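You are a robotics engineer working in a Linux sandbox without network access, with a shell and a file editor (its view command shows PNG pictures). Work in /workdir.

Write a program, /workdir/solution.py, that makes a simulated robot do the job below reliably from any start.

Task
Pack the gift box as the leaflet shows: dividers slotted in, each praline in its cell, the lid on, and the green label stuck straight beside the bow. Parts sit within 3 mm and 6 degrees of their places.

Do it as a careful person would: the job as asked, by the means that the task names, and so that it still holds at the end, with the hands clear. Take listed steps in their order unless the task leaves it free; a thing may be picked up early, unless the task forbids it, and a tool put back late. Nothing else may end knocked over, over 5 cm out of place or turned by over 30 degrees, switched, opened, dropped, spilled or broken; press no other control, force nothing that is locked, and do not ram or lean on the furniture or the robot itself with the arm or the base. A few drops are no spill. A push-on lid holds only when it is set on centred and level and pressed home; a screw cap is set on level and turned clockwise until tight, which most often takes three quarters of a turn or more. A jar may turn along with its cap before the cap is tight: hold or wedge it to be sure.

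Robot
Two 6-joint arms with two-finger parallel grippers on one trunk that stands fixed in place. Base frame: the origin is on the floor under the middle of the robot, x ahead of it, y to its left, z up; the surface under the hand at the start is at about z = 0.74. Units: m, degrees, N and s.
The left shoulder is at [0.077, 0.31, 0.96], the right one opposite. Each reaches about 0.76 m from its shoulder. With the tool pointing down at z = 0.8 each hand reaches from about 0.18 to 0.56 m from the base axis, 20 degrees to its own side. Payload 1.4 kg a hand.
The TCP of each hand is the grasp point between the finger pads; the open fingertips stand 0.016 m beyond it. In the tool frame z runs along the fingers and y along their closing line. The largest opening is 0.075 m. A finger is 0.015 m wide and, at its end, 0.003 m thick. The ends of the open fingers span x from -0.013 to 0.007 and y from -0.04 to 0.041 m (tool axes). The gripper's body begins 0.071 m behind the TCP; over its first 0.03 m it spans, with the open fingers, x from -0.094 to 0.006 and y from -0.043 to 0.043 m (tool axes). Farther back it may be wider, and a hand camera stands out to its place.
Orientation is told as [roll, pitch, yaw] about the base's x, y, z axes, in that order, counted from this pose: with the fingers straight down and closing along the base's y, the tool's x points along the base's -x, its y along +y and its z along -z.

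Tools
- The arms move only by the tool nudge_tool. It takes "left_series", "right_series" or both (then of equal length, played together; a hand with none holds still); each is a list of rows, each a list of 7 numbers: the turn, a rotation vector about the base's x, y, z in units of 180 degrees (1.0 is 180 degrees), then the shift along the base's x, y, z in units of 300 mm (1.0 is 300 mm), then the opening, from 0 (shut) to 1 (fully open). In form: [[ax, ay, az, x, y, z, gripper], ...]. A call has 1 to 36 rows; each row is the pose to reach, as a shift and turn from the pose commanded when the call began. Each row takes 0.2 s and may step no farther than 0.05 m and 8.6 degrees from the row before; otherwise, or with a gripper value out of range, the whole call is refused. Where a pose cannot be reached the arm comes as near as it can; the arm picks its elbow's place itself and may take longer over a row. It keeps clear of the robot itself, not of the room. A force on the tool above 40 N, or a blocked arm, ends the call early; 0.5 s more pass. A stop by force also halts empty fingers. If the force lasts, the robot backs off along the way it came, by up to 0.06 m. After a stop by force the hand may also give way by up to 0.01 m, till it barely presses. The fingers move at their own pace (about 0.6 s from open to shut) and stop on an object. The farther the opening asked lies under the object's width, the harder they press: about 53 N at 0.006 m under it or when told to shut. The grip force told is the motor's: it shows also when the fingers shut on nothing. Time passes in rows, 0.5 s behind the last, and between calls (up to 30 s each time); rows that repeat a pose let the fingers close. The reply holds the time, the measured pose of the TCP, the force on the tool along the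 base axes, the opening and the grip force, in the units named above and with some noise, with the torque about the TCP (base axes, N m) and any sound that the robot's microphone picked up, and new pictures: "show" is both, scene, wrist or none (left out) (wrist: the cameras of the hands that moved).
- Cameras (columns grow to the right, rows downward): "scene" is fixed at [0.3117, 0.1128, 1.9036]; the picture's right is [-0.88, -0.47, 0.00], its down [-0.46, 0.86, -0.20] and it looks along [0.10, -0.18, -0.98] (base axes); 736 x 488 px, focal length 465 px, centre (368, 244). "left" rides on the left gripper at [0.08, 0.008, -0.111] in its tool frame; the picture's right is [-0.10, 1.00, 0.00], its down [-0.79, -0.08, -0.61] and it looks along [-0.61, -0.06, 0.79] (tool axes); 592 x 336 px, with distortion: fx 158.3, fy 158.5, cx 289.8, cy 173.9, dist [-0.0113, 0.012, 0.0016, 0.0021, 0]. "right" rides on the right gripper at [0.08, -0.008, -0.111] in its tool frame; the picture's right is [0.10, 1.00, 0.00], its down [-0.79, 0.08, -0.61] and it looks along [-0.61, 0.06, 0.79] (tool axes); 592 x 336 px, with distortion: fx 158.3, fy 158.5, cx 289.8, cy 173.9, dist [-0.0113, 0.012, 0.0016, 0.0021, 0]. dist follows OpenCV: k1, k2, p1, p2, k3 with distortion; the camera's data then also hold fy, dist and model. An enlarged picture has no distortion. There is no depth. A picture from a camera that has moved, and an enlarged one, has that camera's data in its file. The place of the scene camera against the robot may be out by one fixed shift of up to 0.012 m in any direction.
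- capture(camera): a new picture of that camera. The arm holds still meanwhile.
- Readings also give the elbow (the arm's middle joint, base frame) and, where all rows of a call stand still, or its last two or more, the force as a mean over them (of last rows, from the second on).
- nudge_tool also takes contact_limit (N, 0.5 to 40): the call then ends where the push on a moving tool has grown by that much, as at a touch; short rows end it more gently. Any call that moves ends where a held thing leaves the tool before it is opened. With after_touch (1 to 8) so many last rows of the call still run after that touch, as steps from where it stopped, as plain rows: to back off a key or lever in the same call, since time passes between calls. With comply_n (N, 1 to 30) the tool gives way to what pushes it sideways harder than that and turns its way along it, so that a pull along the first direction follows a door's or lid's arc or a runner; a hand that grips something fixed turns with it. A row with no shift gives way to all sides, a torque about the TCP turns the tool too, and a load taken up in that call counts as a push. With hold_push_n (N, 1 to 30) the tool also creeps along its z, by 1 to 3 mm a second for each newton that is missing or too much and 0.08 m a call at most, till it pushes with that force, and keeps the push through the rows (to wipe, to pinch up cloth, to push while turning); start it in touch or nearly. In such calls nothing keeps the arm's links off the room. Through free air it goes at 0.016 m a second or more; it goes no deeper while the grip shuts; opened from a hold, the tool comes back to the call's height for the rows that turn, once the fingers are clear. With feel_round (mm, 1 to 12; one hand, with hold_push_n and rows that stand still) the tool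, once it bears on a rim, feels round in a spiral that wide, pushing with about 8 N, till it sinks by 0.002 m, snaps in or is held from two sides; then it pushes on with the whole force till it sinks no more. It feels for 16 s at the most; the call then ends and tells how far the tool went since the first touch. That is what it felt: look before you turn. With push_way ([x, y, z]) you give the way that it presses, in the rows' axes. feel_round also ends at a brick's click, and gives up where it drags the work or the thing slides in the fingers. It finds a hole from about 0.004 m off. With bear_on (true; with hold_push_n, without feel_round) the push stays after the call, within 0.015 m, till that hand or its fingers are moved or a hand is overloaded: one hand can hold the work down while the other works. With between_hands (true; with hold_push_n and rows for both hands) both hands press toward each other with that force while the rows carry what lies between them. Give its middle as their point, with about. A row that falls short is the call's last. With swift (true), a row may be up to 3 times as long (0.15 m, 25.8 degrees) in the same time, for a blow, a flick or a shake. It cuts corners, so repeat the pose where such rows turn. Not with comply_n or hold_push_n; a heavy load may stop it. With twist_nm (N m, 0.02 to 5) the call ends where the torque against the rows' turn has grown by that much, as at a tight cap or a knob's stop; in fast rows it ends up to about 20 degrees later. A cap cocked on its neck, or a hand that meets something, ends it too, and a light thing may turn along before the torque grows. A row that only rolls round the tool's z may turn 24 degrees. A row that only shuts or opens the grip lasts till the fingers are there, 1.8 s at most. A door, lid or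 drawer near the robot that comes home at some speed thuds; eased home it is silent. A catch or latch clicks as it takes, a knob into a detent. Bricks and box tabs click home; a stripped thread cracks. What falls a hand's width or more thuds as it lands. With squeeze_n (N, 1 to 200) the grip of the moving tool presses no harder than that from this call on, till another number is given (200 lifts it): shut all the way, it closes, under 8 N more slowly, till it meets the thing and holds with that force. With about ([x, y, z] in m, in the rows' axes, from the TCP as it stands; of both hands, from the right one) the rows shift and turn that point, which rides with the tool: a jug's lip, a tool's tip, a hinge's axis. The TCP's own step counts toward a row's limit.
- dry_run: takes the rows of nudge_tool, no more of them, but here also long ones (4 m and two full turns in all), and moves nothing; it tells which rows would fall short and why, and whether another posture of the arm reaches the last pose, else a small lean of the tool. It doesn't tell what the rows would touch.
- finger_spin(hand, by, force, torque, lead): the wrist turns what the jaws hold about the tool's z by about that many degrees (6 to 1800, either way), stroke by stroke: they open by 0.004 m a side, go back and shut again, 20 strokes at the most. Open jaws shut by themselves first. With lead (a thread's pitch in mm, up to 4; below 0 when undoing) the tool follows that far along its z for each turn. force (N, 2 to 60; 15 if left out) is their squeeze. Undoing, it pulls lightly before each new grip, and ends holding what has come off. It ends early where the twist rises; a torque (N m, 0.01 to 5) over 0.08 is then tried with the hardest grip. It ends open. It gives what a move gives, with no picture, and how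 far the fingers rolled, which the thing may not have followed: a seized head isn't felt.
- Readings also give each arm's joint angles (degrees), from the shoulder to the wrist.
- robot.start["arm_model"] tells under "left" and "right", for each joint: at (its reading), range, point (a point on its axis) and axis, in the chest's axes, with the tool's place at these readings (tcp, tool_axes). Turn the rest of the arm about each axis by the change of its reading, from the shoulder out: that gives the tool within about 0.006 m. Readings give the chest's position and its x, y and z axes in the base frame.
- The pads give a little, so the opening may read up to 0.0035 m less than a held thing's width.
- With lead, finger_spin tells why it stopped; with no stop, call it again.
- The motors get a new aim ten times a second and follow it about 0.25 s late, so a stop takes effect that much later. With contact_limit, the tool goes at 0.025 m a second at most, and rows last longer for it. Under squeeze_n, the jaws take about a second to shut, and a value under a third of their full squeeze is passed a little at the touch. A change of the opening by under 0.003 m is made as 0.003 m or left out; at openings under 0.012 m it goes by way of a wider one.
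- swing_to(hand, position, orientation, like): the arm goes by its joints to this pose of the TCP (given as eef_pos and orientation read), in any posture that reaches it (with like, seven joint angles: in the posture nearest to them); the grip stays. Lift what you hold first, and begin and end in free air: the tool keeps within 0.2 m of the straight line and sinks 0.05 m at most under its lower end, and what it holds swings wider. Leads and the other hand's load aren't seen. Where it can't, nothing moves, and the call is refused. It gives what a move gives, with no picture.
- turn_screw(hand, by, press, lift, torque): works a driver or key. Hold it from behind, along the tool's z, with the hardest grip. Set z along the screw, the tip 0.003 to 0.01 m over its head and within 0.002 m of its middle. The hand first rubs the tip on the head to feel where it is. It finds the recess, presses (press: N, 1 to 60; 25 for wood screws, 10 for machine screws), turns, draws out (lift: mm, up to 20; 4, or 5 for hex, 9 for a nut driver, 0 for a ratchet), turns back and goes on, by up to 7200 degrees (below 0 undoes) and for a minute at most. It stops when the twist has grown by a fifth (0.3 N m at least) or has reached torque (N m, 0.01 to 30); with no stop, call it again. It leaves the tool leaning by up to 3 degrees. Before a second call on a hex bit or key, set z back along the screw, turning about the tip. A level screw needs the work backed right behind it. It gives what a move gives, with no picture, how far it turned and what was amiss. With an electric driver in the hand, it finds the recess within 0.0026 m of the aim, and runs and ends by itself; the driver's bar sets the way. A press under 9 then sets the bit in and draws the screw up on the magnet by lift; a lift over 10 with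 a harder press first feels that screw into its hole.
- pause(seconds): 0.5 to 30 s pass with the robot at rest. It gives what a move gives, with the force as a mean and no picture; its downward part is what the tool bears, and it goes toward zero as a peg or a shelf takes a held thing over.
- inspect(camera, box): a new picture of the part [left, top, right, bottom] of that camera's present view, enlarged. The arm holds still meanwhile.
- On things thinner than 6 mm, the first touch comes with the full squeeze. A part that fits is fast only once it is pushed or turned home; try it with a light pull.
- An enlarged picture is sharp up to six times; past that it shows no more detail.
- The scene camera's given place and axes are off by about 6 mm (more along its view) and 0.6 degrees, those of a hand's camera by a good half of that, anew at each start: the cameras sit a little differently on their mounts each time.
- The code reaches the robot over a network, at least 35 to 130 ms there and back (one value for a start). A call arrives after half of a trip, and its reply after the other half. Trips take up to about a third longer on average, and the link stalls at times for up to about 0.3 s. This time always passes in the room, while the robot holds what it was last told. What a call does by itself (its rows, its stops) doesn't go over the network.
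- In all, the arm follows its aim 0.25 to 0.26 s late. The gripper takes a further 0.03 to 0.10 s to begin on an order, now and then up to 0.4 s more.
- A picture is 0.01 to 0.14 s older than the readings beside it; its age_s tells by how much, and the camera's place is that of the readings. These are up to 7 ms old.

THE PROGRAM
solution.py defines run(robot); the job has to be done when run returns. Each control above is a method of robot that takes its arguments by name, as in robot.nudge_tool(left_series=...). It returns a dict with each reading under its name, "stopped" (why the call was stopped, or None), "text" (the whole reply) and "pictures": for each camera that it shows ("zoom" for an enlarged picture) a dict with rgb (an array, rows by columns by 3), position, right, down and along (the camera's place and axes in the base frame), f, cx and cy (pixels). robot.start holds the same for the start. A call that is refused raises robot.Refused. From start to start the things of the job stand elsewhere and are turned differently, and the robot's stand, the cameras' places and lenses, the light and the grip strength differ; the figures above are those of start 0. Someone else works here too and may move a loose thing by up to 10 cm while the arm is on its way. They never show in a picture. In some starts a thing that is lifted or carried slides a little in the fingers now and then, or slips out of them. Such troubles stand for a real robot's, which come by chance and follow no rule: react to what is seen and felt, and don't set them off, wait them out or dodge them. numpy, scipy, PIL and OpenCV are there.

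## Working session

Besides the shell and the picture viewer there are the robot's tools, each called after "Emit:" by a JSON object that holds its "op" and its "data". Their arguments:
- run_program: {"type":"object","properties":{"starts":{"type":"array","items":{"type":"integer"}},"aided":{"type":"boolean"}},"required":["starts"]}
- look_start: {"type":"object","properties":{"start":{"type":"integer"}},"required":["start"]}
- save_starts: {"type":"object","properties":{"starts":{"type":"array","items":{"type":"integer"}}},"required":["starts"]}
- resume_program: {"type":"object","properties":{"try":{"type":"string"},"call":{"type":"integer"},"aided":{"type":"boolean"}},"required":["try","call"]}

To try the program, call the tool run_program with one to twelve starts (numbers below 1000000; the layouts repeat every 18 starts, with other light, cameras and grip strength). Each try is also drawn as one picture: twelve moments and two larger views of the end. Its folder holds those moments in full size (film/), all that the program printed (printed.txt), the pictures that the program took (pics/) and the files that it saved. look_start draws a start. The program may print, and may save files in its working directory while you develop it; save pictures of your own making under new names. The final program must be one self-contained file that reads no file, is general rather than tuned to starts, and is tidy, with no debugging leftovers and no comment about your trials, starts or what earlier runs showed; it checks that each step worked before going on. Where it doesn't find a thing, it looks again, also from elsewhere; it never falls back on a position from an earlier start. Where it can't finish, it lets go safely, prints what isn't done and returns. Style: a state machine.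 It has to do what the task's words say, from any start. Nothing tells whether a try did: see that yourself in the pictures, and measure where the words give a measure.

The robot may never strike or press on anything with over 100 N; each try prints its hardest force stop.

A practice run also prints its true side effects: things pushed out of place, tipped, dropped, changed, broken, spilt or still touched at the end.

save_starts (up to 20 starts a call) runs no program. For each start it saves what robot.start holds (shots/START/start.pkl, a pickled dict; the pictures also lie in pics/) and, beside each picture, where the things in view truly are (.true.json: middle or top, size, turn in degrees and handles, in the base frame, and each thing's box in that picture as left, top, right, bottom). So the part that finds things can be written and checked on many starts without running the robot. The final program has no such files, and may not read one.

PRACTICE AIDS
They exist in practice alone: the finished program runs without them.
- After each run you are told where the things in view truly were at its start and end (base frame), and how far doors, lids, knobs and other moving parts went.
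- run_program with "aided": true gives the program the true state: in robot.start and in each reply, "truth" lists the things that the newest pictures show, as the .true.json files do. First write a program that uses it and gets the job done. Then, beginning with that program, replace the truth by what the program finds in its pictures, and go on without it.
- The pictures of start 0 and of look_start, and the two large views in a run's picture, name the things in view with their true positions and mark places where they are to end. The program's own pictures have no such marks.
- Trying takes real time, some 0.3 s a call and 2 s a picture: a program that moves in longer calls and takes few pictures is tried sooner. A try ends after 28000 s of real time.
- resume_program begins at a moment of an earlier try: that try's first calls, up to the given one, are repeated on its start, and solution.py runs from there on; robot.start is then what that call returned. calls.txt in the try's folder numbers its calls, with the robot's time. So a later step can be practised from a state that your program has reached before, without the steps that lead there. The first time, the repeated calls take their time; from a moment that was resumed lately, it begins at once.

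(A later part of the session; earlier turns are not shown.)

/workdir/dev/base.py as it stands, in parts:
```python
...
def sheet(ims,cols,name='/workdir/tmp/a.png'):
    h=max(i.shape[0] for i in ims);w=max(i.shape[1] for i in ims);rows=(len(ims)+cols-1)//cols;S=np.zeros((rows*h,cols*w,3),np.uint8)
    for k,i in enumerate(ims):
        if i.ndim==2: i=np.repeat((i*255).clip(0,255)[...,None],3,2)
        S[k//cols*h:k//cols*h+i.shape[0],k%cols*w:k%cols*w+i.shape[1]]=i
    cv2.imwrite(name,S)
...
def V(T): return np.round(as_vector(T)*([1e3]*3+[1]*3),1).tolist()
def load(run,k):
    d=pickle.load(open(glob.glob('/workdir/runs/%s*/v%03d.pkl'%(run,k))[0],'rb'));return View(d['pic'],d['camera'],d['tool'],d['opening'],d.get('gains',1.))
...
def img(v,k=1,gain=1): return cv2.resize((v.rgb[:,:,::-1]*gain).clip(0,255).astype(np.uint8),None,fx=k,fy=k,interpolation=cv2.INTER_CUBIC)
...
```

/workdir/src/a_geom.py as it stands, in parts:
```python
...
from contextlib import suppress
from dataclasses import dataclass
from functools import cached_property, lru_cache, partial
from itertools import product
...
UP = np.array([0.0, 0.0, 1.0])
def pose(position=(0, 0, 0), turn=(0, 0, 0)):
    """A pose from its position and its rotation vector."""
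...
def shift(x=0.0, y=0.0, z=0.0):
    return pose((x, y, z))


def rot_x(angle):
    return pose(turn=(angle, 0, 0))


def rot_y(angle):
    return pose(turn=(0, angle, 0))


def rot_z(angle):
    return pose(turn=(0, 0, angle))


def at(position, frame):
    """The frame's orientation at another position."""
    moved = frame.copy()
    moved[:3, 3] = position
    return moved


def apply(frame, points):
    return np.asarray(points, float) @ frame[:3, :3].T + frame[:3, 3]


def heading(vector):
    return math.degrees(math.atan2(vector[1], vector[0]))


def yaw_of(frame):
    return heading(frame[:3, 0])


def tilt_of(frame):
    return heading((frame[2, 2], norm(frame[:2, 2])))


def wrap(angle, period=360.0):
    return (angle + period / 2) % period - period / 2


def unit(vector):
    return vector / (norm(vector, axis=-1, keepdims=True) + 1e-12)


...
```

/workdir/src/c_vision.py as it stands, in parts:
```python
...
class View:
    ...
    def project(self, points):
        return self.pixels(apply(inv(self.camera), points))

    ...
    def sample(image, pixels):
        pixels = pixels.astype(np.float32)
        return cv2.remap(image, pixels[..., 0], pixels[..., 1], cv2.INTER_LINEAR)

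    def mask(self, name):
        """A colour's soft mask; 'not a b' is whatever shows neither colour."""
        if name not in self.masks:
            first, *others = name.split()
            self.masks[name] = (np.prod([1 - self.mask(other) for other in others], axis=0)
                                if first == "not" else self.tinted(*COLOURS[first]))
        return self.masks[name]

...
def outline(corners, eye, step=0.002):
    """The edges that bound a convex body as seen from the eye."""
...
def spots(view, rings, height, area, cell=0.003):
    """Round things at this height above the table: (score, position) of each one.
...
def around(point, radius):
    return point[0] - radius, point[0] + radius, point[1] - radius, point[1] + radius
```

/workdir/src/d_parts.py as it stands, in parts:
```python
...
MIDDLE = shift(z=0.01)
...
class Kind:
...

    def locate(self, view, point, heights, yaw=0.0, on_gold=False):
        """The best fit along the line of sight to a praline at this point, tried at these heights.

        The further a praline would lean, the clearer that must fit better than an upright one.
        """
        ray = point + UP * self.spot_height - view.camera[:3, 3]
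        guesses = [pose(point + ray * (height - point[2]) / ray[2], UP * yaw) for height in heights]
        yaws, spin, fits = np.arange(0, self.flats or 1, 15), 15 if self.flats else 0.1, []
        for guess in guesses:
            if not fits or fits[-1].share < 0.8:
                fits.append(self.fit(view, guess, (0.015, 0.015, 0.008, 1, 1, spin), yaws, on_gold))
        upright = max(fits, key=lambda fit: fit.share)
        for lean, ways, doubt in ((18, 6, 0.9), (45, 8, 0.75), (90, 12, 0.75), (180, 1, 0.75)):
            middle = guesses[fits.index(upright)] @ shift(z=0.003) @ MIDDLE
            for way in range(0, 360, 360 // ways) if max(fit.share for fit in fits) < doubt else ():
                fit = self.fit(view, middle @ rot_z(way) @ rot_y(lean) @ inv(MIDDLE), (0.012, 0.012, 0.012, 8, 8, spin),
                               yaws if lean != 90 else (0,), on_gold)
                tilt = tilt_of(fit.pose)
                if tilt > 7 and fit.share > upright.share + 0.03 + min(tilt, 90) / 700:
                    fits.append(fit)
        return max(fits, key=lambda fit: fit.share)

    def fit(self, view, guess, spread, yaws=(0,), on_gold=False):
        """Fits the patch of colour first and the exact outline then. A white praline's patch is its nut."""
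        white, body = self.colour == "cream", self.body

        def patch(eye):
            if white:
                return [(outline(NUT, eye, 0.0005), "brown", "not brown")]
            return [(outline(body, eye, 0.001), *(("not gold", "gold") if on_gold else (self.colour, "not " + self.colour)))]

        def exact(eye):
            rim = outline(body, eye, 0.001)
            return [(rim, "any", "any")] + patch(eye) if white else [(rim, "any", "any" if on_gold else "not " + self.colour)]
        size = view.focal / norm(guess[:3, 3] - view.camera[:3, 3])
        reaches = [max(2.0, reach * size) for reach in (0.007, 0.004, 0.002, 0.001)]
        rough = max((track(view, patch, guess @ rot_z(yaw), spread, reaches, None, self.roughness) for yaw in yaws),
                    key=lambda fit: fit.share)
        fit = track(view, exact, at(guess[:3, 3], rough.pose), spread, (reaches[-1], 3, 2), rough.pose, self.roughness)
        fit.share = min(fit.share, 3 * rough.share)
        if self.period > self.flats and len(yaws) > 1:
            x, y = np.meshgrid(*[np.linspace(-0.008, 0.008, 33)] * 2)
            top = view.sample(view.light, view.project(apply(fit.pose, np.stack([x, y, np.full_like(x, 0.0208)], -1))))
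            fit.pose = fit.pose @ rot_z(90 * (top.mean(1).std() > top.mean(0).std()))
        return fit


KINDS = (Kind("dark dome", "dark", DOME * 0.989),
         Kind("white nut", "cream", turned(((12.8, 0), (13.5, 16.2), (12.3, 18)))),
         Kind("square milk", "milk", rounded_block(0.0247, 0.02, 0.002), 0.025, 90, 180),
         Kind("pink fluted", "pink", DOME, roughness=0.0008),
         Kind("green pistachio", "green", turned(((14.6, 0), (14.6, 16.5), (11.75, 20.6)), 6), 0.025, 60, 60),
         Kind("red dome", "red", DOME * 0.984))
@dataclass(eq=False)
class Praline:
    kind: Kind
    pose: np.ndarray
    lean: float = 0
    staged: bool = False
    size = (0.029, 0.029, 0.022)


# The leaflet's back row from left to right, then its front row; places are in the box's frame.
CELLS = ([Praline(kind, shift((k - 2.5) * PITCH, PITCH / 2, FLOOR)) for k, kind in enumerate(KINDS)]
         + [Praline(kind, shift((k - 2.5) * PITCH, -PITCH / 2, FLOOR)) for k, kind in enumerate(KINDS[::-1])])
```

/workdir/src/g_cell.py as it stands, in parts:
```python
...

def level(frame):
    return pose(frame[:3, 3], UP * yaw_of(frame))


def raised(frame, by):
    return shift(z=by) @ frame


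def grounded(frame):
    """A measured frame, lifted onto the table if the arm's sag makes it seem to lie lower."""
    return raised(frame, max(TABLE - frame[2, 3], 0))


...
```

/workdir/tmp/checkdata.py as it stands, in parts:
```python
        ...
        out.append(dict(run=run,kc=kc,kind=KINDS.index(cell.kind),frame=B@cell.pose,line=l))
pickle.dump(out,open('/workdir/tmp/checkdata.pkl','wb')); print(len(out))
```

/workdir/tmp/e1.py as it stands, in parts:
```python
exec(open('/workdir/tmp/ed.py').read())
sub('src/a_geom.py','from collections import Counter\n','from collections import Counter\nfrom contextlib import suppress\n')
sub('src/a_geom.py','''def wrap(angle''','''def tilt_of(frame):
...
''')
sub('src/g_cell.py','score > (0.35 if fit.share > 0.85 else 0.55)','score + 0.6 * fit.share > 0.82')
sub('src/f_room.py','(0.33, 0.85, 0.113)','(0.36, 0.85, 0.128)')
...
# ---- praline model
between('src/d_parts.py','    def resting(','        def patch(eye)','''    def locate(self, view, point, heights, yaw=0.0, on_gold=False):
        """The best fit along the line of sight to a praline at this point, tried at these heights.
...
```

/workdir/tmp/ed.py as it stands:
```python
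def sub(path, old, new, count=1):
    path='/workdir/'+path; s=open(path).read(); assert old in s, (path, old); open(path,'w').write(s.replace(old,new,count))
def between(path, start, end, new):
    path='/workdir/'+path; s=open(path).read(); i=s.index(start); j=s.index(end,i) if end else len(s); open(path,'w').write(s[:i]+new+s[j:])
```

View /workdir/tmp/a.png

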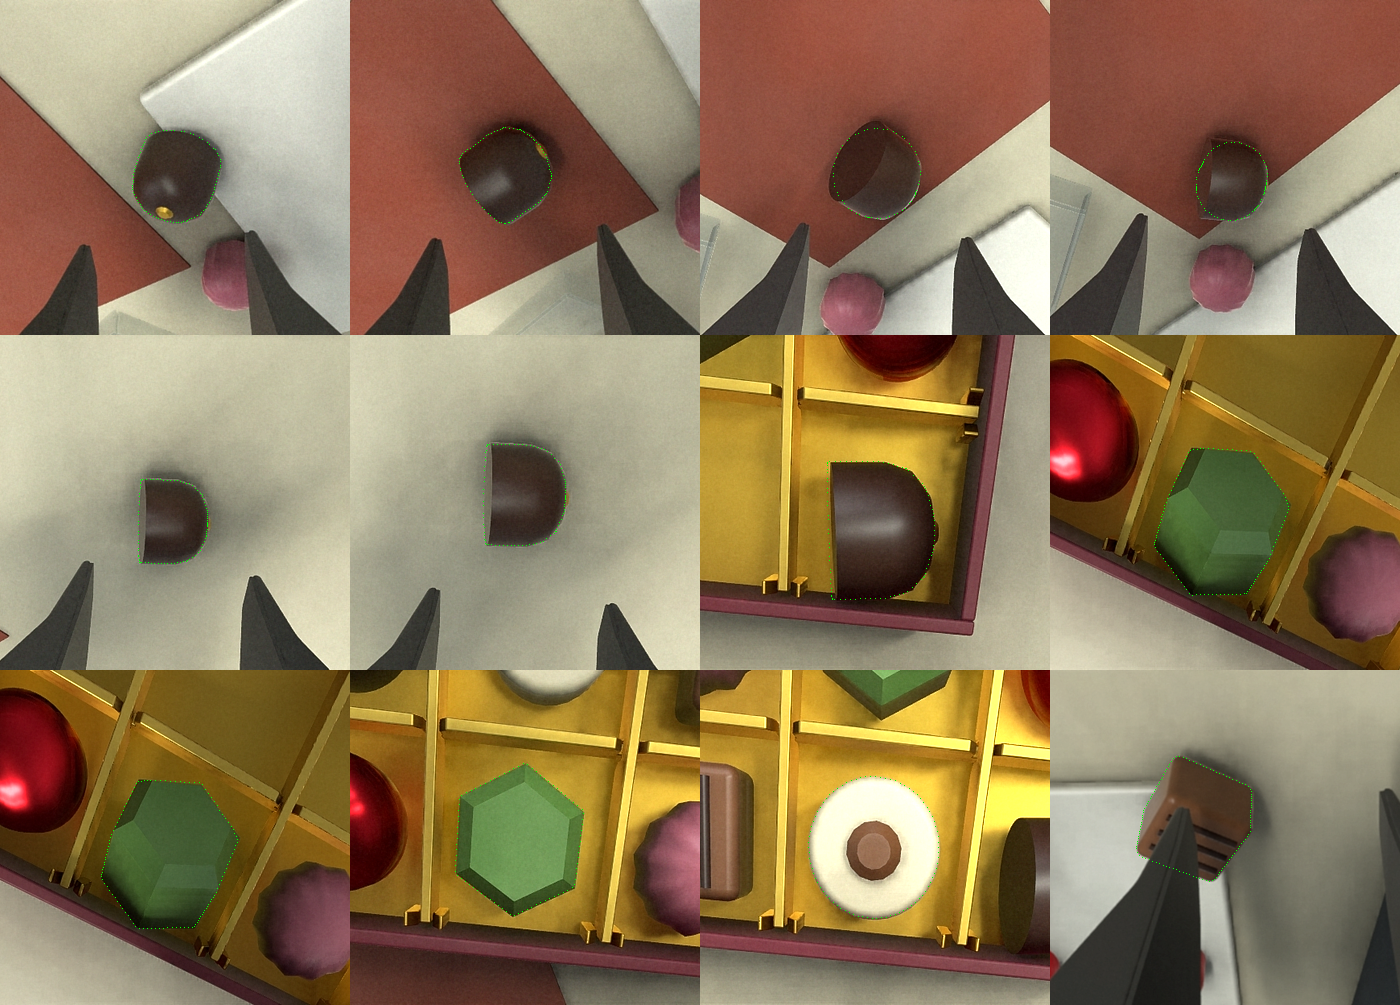

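```bash
cd /workdir && cat > tmp/stripe.py <<'EOF'
exec(open('/workdir/dev/base.py').read())
O=pickle.load(open('/workdir/tmp/closeviews.pkl','rb')); R=[]
for run,k,ki,p,sh,t in O:
    if ki!=2 or sh<.5: continue
    v=load(run,k); T=pose(np.array(p[:3])/1e3,p[3:])
    x, y = np.meshgrid(*[np.linspace(-0.008, 0.008, 33)] * 2)
    top = v.sample(v.light, v.project(apply(T, np.stack([x, y, np.full_like(x, 0.0208)], -1))))
    # a plain side face for comparison
    eye=apply(inv(T),v.camera[:3,3]); a=max(range(4),key=lambda a:apply(rot_z(-90*a),eye)[0])
    side=v.sample(v.light, v.project(apply(T@rot_z(90*a), np.stack([np.full_like(x, 0.0123), y, x*.8+.01], -1))))
    R.append((top.mean(1).std()/top.mean(),top.mean(0).std()/top.mean(),side.mean(1).std()/side.mean(),side.mean(0).std()/side.mean(),np.degrees(np.arcsin(unit(eye)[2]))))
R=np.array(R); print(len(R)); print(np.percentile(R,[0,10,50,90,100],axis=0))
EOF
python3 tmp/stripe.py
```

```text
70
[[ 0.01  0.1   0.    0.   42.78]
 [ 0.01  0.12  0.01  0.01 50.07]
 [ 0.02  0.17  0.01  0.01 51.57]
 [ 0.04  0.23  0.04  0.04 53.54]
 [ 0.14  0.4   0.1   0.2  62.99]]
```

```bash
cd /workdir && cat > tmp/e2.py <<'EOF'
exec(open('/workdir/tmp/ed.py').read())
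between('src/d_parts.py','    def locate(','    def fit(self, view, guess','''    def locate(self, view, point, heights, yaw=0.0, on_gold=False):
        """The best fit along the line of sight to a praline at this point, tried at these heights.

        The further a praline would lean, the more clearly that must fit better than an upright one.
        """
        ray = point + UP * self.spot_height - view.camera[:3, 3]
        guesses = [pose(point + ray * (height - point[2]) / ray[2], UP * yaw) for height in heights]
        yaws, spin, fits = np.arange(0, self.flats or 1, 15), 15 if self.flats else 0.1, []
        for guess in guesses:
            if not fits or fits[-1].share < 0.8:
                fits.append(self.fit(view, guess, (0.015, 0.015, 0.008, 1, 1, spin), yaws, on_gold))
        upright = max(fits, key=lambda fit: fit.share)
        middle = guesses[fits.index(upright)] @ shift(z=0.003) @ MIDDLE
        for lean, ways, doubt in ((18, 6, 0.9), (45, 8, 0.75), (90, 12, 0.75), (180, 1, 0.75)):
            for way in range(0, 360, 360 // ways) if max(fit.share for fit in fits) < doubt else ():
                fit = self.fit(view, middle @ rot_z(way) @ rot_y(lean) @ inv(MIDDLE),
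                               (0.01, 0.01, 0.01, 8, 8, spin), (0,) if lean == 90 else yaws, on_gold)
                if fit.share > upright.share + 0.03 + min(tilt_of(fit.pose), 90) / 700:
                    fits.append(fit)
        return self.oriented(view, max(fits, key=lambda fit: fit.share))

    def oriented(self, view, fit):
        """Only the stripes on a square praline tell which way it is turned, and which side is its top."""
        if self.period > self.flats:
            away, facing = sorted((fit.pose, fit.pose @ MIDDLE @ rot_x(180) @ inv(MIDDLE)),
                                  key=lambda frame: apply(inv(frame), view.camera[:3, 3])[2])
            x, y = np.meshgrid(*[np.linspace(-0.008, 0.008, 33)] * 2)
            top = view.sample(view.light, view.project(apply(facing, np.stack([x, y, 0 * x + 0.0208], -1))))
            across, along = (top.mean(axis).std() / top.mean() for axis in (1, 0))
            fit.pose = away if max(across, along) < 0.06 else facing @ rot_z(90 * (across > along))
        return fit

''')
between('src/d_parts.py','        if self.period > self.flats and len(yaws)','        return fit\n\n\nKINDS','')
between('src/d_parts.py','class Praline:','# The leaflet','''class Praline:
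    """Its pose is the level frame that it would have if it were set upright about its middle."""
    kind: Kind
    pose: np.ndarray
    lean: np.ndarray = field(default_factory=lambda: np.eye(4))
    staged: bool = False
    size = (0.029, 0.029, 0.022)

    def lay(self, frame):
        """Takes over the true frame of the praline."""
        tip = unit(np.cross(frame[:3, 2], UP)) * tilt_of(frame)
        self.pose = level(at(apply(frame, MIDDLE[:3, 3]), pose(turn=tip) @ frame)) @ inv(MIDDLE)
        self.lean = inv(self.pose) @ frame if tilt_of(frame) > 7 else np.eye(4)
        return self

    @property
    def toppled(self):
        return tilt_of(self.lean) > 30

    def directions(self, radial):
        """The ways, in its pose's axes, in which the hand may face to grip it squarely."""
        if self.toppled:
            return heading(self.lean[:3, 2]) + np.arange(0, 360, 90)
        return np.arange(90, 450, self.kind.flats) if self.kind.flats else radial + np.arange(-90, 91, 15)


''')
sub('src/a_geom.py','import dataclass\n','import dataclass, field\n')
between('src/g_cell.py','def level(','def grounded','')
sub('src/a_geom.py','''def wrap(angle''','''def level(frame):
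    return pose(frame[:3, 3], UP * yaw_of(frame))


def raised(frame, by):
    return shift(z=by) @ frame


def wrap(angle''')
EOF
python3 tmp/e2.py && cat > tmp/t7.py <<'EOF'
exec(open('/workdir/dev/base.py').read())
C=pickle.load(open('/workdir/tmp/checkdata.pkl','rb')); print(len(C)); T0=time.time()
for o in C:
    if o['r'][0,0]>=.8: continue
    kind=KINDS[o['kind']]; v=load(o['run'],o['kc']); frame=o['frame']
    sp=(0.004,0.004,0.0003,0.3,0.3,8 if kind.flats else 0.1); ys=np.arange(0,kind.flats or 1,15)
    fs=[kind.fit(v,frame@shift(x,y),sp,ys,g) for x,y in ((0,0),(.004,0),(-.004,0),(0,.004),(0,-.004)) for g in (True,False)]
    b=max(fs,key=lambda f:f.share)
    P=frame[:3,3]; ray=P+UP*kind.spot_height-v.camera[:3,3]
    f=kind.locate(v,P,[P[2]],yaw_of(frame),True)
    print(o['run'][-3:],o['kc'],kind.name[:5],'%.2f'%o['r'][0,0],o['r'][0,1:3],'multi %.2f'%b.share,fs.index(b),V(inv(frame)@b.pose)[:2],'| loc %.2f t%d'%(f.share,tilt_of(f.pose)),V(inv(frame)@f.pose)[:3])
print(time.time()-T0)
EOF
timeout 560 python3 tmp/t7.py
```

```text
237
t66 316 red d 0.64 [ 1.1 -0.5] multi 0.70 3 [1.1, -0.5] | loc 1.00 t0 [0.7, -0.4, 2.2]
t66 420 white 0.00 [0.2 0.4] multi 0.00 0 [0.2, 0.4] | loc 0.00 t0 [0.2, 0.0, -0.2]
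t68 388 red d 0.64 [-0.  -0.4] multi 0.66 1 [-0.0, -0.4] | loc 0.98 t0 [-0.3, -0.7, 2.9]
t68 446 white 0.79 [0.5 0.9] multi 0.79 0 [0.5, 0.9] | loc 0.89 t0 [0.2, 0.8, -1.6]
t68 627 green 0.67 [0.1 1.5] multi 0.67 0 [0.1, 1.5] | loc 1.00 t0 [0.1, 1.5, -1.8]
t70 359 red d 0.50 [ 0.4 -0.7] multi 0.61 8 [-0.5, -1.3] | loc 0.99 t14 [0.6, 0.7, -5.9]
t70 418 white 0.00 [ 0.2 -0.1] multi 0.00 0 [0.2, -0.1] | loc 0.00 t0 [0.1, 0.4, 0.9]
t74 359 red d 0.61 [-1.4  0.6] multi 0.61 0 [-1.4, 0.6] | loc 1.00 t0 [-1.5, 0.5, 2.8]
t74 454 white 0.00 [ 0.1 -0.2] multi 0.00 0 [0.1, -0.2] | loc 0.00 t0 [-0.3, 0.3, 3.0]
t74 550 red d 0.79 [0.4 1.1] multi 0.79 0 [0.4, 1.1] | loc 1.00 t0 [0.3, 1.1, 1.8]
102 286 red d 0.73 [ 0.5 -0.9] multi 0.73 0 [0.5, -0.9] | loc 1.00 t0 [0.2, -0.7, 2.1]
102 518 red d 0.77 [ 0.3 -0.4] multi 0.77 0 [0.3, -0.4] | loc 1.00 t0 [0.2, -0.7, 1.9]
102 691 white 0.68 [ 0.2 -0.5] multi 0.73 8 [0.1, -0.8] | loc 0.82 t0 [-0.3, -0.8, -2.1]
105 343 red d 0.54 [-0.2  0. ] multi 0.55 8 [-0.1, -0.6] | loc 1.00 t0 [-0.2, -0.2, 2.9]
105 532 red d 0.61 [-0.9  0.8] multi 0.62 6 [-0.9, 0.8] | loc 1.00 t0 [-0.8, 0.5, 2.5]
105 587 dark  0.29 [ 0.4 -3.9] multi 0.30 8 [0.4, -3.9] | loc 0.82 t95 [-9.1, -5.1, 13.8]
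105 687 white 0.67 [ 0.3 -0.4] multi 0.75 4 [-0.1, -0.6] | loc 0.80 t0 [-0.1, -0.6, -2.6]
105 732 green 0.67 [-1.  -0.3] multi 0.67 0 [-1.0, -0.3] | loc 1.00 t0 [-0.9, -0.3, -2.1]
106 352 red d 0.57 [-0.6 -0.3] multi 0.61 2 [-0.5, -0.4] | loc 0.96 t0 [-0.9, -0.6, 3.3]
106 447 green 0.40 [-0.7 -0.2] multi 0.42 6 [0.6, 4.9] | loc 0.96 t38 [0.2, 7.7, 8.5]
106 461 green 0.37 [ 1.  -0.4] multi 0.45 6 [-0.0, 4.6] | loc 0.95 t36 [0.3, 7.3, 8.4]
106 520 red d 0.71 [ 1.  -0.4] multi 0.71 0 [1.0, -0.4] | loc 1.00 t0 [0.9, -0.6, 2.1]
107 323 red d 0.59 [ 0.  -1.1] multi 0.62 1 [0.2, -1.6] | loc 1.00 t0 [0.0, -1.3, 3.0]
107 506 red d 0.55 [-0.1  0.3] multi 0.55 0 [-0.1, 0.3] | loc 1.00 t0 [-0.0, -0.0, 2.7]
107 565 white 0.69 [ 0.9 -0.1] multi 0.73 2 [0.9, -0.1] | loc 0.79 t0 [0.7, -0.2, -2.6]
t90 370 red d 0.73 [-1.4 -0.4] multi 0.75 4 [-1.4, -0.4] | loc 1.00 t0 [-1.4, -0.7, 2.3]
t91 444 red d 0.62 [-0.9 -0. ] multi 0.64 3 [-0.7, 0.2] | loc 1.00 t0 [-1.0, 0.2, 2.3]
t91 815 white 0.64 [-0.1 -0.1] multi 0.77 8 [-0.4, -0.3] | loc 0.83 t0 [-0.5, -0.3, -2.5]
t93 373 red d 0.61 [0.2 0.3] multi 0.62 2 [0.3, 0.3] | loc 1.00 t0 [-0.0, 0.0, 2.5]
t93 594 red d 0.70 [ 1.4 -1. ] multi 0.75 8 [1.4, -1.2] | loc 1.00 t12 [1.8, 0.8, -4.4]
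t93 614 red d 0.75 [ 3.  -2.2] multi 0.82 8 [3.0, -2.2] | loc 0.99 t11 [3.4, -3.8, -4.3]
t93 619 red d 0.71 [ 3.8 -2.2] multi 0.84 1 [2.8, -2.2] | loc 0.97 t12 [3.8, -3.9, -3.7]
t93 640 red d 0.73 [ 4.8 -2.8] multi 0.73 0 [4.8, -2.8] | loc 0.84 t10 [4.4, -3.9, -0.5]
t93 648 red d 0.75 [ 5.1 -2.9] multi 0.75 0 [5.1, -2.9] | loc 0.86 t17 [6.4, -5.4, 0.0]
t93 653 red d 0.68 [ 4.8 -2.7] multi 0.75 2 [5.0, -2.7] | loc 0.83 t10 [4.5, -1.4, -1.4]
t93 672 red d 0.11 [0.2 0.3] multi 0.79 2 [5.4, -3.5] | loc 0.82 t0 [5.2, -3.5, -0.1]
t93 680 red d 0.11 [0.3 0.7] multi 0.68 2 [5.5, -3.6] | loc 0.84 t12 [5.2, -5.2, -2.3]
t93 688 red d 0.16 [ 1.1 -0.8] multi 0.75 1 [4.6, -3.3] | loc 0.85 t11 [5.0, -2.2, -3.2]
t93 696 red d 0.11 [ 0.8 -0.2] multi 0.77 1 [4.5, -3.5] | loc 0.85 t12 [5.2, -5.3, -2.2]
t93 704 red d 0.11 [0.4 0.1] multi 0.73 2 [5.5, -3.6] | loc 0.88 t7 [3.6, -3.9, -0.4]
t93 712 red d 0.11 [0.1 0.5] multi 0.75 2 [5.4, -3.5] | loc 0.87 t7 [3.3, -3.8, 0.4]
t93 720 red d 0.11 [ 1.3 -0.6] multi 0.64 9 [4.8, -3.5] | loc 0.83 t9 [5.2, -2.5, -3.6]
t95 377 squar 0.61 [-0.7  0.9] multi 0.66 4 [-1.0, 0.8] | loc 1.00 t0 [-1.0, 0.8, 1.8]
t95 485 red d 0.11 [-0.4  0.2] multi 0.48 6 [-0.0, 8.3] | loc 0.60 t14 [0.8, 9.9, 5.9]
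t95 493 red d 0.11 [-0.5 -0.3] multi 0.52 6 [-0.2, 7.9] | loc 0.57 t0 [-0.6, 8.3, 5.7]
t95 501 red d 0.11 [-0.4 -0.3] multi 0.48 6 [-0.0, 8.1] | loc 0.62 t11 [0.7, 9.4, 5.3]
t95 509 red d 0.11 [-0.3 -0.7] multi 0.43 6 [-0.1, 8.2] | loc 0.59 t15 [-1.3, 10.8, 6.5]
t95 517 red d 0.11 [-0.8  1.3] multi 0.50 6 [-0.1, 7.8] | loc 0.61 t0 [-0.5, 8.1, 6.1]
t96 280 squar 0.74 [-1.   1.7] multi 0.75 4 [-1.0, 1.7] | loc 0.91 t8 [0.4, 0.1, -1.9]
t96 366 dark  0.21 [ 1.7 -1.6] multi 0.79 2 [3.0, -5.3] | loc 0.92 t10 [2.4, -6.8, 0.4]
t96 387 dark  0.16 [ 1.3 -1.6] multi 0.84 2 [3.0, -5.4] | loc 0.95 t9 [3.9, -6.8, 0.2]
t96 392 dark  0.18 [ 0.8 -0.7] multi 0.84 2 [3.3, -5.5] | loc 0.98 t0 [3.5, -5.6, 1.2]
t96 442 red d 0.59 [-0.3 -1.4] multi 0.59 0 [-0.3, -1.4] | loc 1.00 t0 [-0.4, -1.6, 3.0]
t96 498 white 0.78 [0.3 1. ] multi 0.79 2 [0.3, 1.1] | loc 0.91 t0 [0.3, 1.1, -1.5]
t96 562 green 0.76 [ 1.6 -1.4] multi 0.80 3 [1.4, -1.7] | loc 1.00 t0 [1.5, -1.4, -1.4]
t96 595 squar 0.74 [ 1.7 -1.2] multi 0.82 1 [1.7, 0.1] | loc 0.95 t6 [0.0, -0.1, -1.5]
t96 660 red d 0.59 [ 2.8 -3.2] multi 0.62 8 [2.8, -3.2] | loc 1.00 t0 [2.9, -3.4, 2.5]
t96 680 red d 0.64 [ 2.8 -3.4] multi 0.64 0 [2.8, -3.4] | loc 1.00 t0 [2.9, -3.6, 2.4]
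t96 695 red d 0.11 [ 1.5 -0.4] multi 0.64 2 [2.8, -5.1] | loc 1.00 t0 [2.9, -5.3, 2.5]
t96 703 red d 0.59 [ 2.8 -4.9] multi 0.61 9 [2.8, -5.6] | loc 0.98 t0 [2.8, -5.1, 3.3]
t96 711 red d 0.59 [ 2.8 -4.9] multi 0.59 0 [2.8, -4.9] | loc 1.00 t0 [2.9, -5.1, 3.2]
t96 719 red d 0.11 [ 0.5 -0.3] multi 0.62 8 [2.7, -5.1] | loc 1.00 t0 [2.8, -5.3, 2.5]
t96 727 red d 0.09 [ 0.4 -0.6] multi 0.61 2 [2.9, -5.0] | loc 1.00 t0 [2.9, -5.2, 3.1]
t96 735 red d 0.05 [0.3 0.2] multi 0.57 9 [2.7, -5.6] | loc 0.98 t0 [2.9, -5.2, 3.2]
t96 743 red d 0.11 [ 0.4 -1.5] multi 0.59 8 [2.8, -5.0] | loc 1.00 t0 [2.8, -5.2, 3.2]
t96 751 red d 0.55 [ 2.8 -4.9] multi 0.55 0 [2.8, -4.9] | loc 1.00 t0 [2.8, -5.0, 3.0]
t96 768 red d 0.61 [ 0.4 -1.4] multi 0.64 2 [0.4, -1.4] | loc 1.00 t0 [0.4, -1.6, 2.1]
t96 830 white 0.76 [-0.4  0.5] multi 0.87 6 [-0.6, 0.4] | loc 0.81 t0 [-0.6, 0.4, -2.3]
t97 341 red d 0.73 [-0.1  2. ] multi 0.75 4 [-0.1, 2.0] | loc 1.00 t0 [-0.2, 1.7, 2.2]
t97 576 red d 0.77 [-0. -1.] multi 0.77 0 [-0.0, -1.0] | loc 1.00 t0 [-0.0, -1.2, 1.9]
t98 323 red d 0.66 [0.  0.4] multi 0.66 0 [0.0, 0.4] | loc 1.00 t0 [-0.1, 0.2, 2.6]
t98 556 white 0.75 [ 1.  -0.6] multi 0.75 0 [1.0, -0.6] | loc 0.79 t0 [0.7, -0.4, -3.3]
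t99 366 red d 0.57 [-1.1  0.7] multi 0.61 5 [-1.2, 0.7] | loc 1.00 t0 [-1.2, 0.4, 3.0]
103.61589789390564
```

```bash
cd /workdir && cat > tmp/t8.py <<'EOF'
exec(open('/workdir/dev/base.py').read())
C=pickle.load(open('/workdir/tmp/checkdata.pkl','rb')); ims=[]
for o in C:
    if (o['run'][-3:],o['kc']) not in (('t66',420),('t70',418),('t74',454),('t95',485),('t95',517),('t70',359)): continue
    kind=KINDS[o['kind']]; v=load(o['run'],o['kc']); frame=o['frame']; P=frame[:3,3]
    f=kind.locate(v,P,[P[2]],yaw_of(frame),True); print(o['line'])
    im=img(v,1,1.1); rows=outline(kind.body,apply(inv(f.pose),v.camera[:3,3]),.001)
    for q in v.project(apply(f.pose,rows[:,:3])): im[int(np.clip(q[1],0,335)),int(np.clip(q[0],0,591))]=(0,255,0)
    ims.append(im[:,110:480])
sheet(ims,3)
EOF
python3 tmp/t8.py
```

```text
[420] check white nut 0.00 [0.0, 0.2, -0.0, -0.0, 0.0, -0.0] 
[359] check red dome 0.50 [0.4, -0.7, -0.0, 0.0, 0.0, -0.0] 
[418] check white nut 0.00 [0.3, 0.0, -0.0, 0.0, 0.0, -0.0] 
[454] check white nut 0.00 [0.2, -0.1, 0.0, 0.0, 0.0, 0.0] 
[485] check red dome 0.11 [-0.4, 0.3, -0.0, -0.0, -0.0, -0.0] 
[517] check red dome 0.11 [-0.7, 0.3, -0.0, -0.0, -0.0, -0.0] 
```

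View /workdir/tmp/a.png

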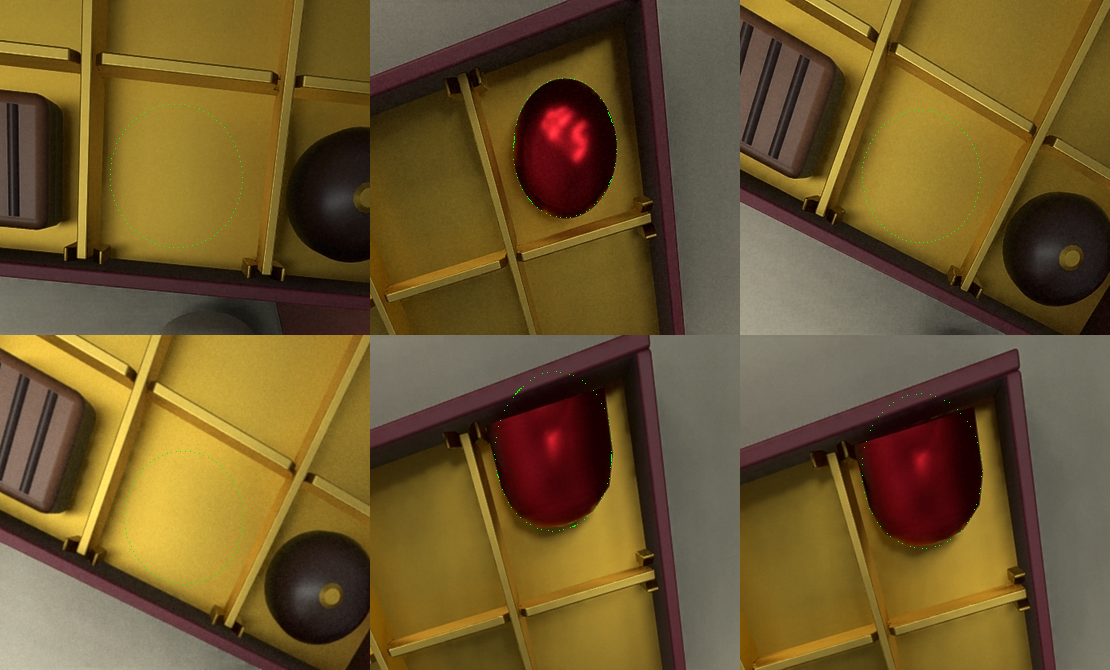

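```bash
cd /workdir && cat > tmp/t9.py <<'EOF'
exec(open('/workdir/dev/base.py').read())
C=pickle.load(open('/workdir/tmp/checkdata.pkl','rb')); ims=[]
for o in C:
    if (o['run'][-3:],o['kc']) not in (('t95',485),('t95',501),('t95',517),('105',587),('106',447)): continue
    kind=KINDS[o['kind']]; v=load(o['run'],o['kc']); frame=o['frame']; P=frame[:3,3]
    near=[q for _,q in kind.spots(v,around(P,.03))]
    for g in (True,False):
      for point in [P]+near:
        f=kind.locate(v,point,[P[2]],yaw_of(frame),g); p=Praline(kind,None).lay(f.pose)
        print(o['run'],o['kc'],g,apply(inv(frame),point)[:2]*1e3,'%.2f t%d d%d'%(f.share,tilt_of(f.pose),heading((inv(frame)@f.pose)[:3,2])),V(inv(frame)@p.pose)[:3])
    if o['kc']==485:
        ims=[img(v,1,1.3)[:,110:480],v.mask('red')[:,110:480],v.mask('gold')[:,110:480]]
sheet(ims,3)
EOF
python3 tmp/t9.py
```

```text
035_start105 587 True [ 0. -0.] 0.82 t95 d5 [0.7, -4.2, 2.8]
035_start105 587 False [ 0. -0.] 0.31 t17 d-2 [-0.5, 4.9, 2.2]
035_start106 447 True [0. 0.] 0.96 t38 d-90 [-0.1, 1.5, 6.4]
035_start106 447 True [-0.9   1.54] 0.96 t38 d-90 [-0.1, 1.5, 6.4]
035_start106 447 False [0. 0.] 0.96 t38 d-90 [-0.1, 1.5, 6.4]
035_start106 447 False [-0.9   1.54] 0.96 t38 d-90 [-0.1, 1.5, 6.3]
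035_start95 485 True [0. 0.] 0.60 t14 d-123 [-0.6, 7.9, 5.6]
035_start95 485 True [-0.57  8.  ] 0.64 t20 d3 [1.2, 9.2, 2.1]
035_start95 485 False [0. 0.] 0.62 t14 d-125 [-0.8, 6.9, 3.1]
035_start95 485 False [-0.57  8.  ] 0.76 t88 d-90 [-0.5, 7.6, 5.6]
035_start95 501 True [ 0. -0.] 0.62 t11 d-128 [-0.6, 7.8, 5.1]
035_start95 501 True [-0.59  8.04] 0.74 t89 d-91 [-0.5, 7.6, 5.3]
035_start95 501 False [ 0. -0.] 0.49 t10 d-132 [-0.8, 7.0, 2.9]
035_start95 501 False [-0.59  8.04] 0.70 t89 d-91 [-0.5, 7.6, 5.3]
035_start95 517 True [0. 0.] 0.61 t0 d40 [-0.5, 8.1, 6.1]
035_start95 517 True [-0.69  7.85] 0.78 t89 d-92 [-0.5, 7.5, 5.4]
035_start95 517 False [0. 0.] 0.48 t16 d-54 [-0.6, 6.4, -2.0]
035_start95 517 False [-0.69  7.85] 0.80 t89 d-91 [-0.5, 7.5, 5.5]
```

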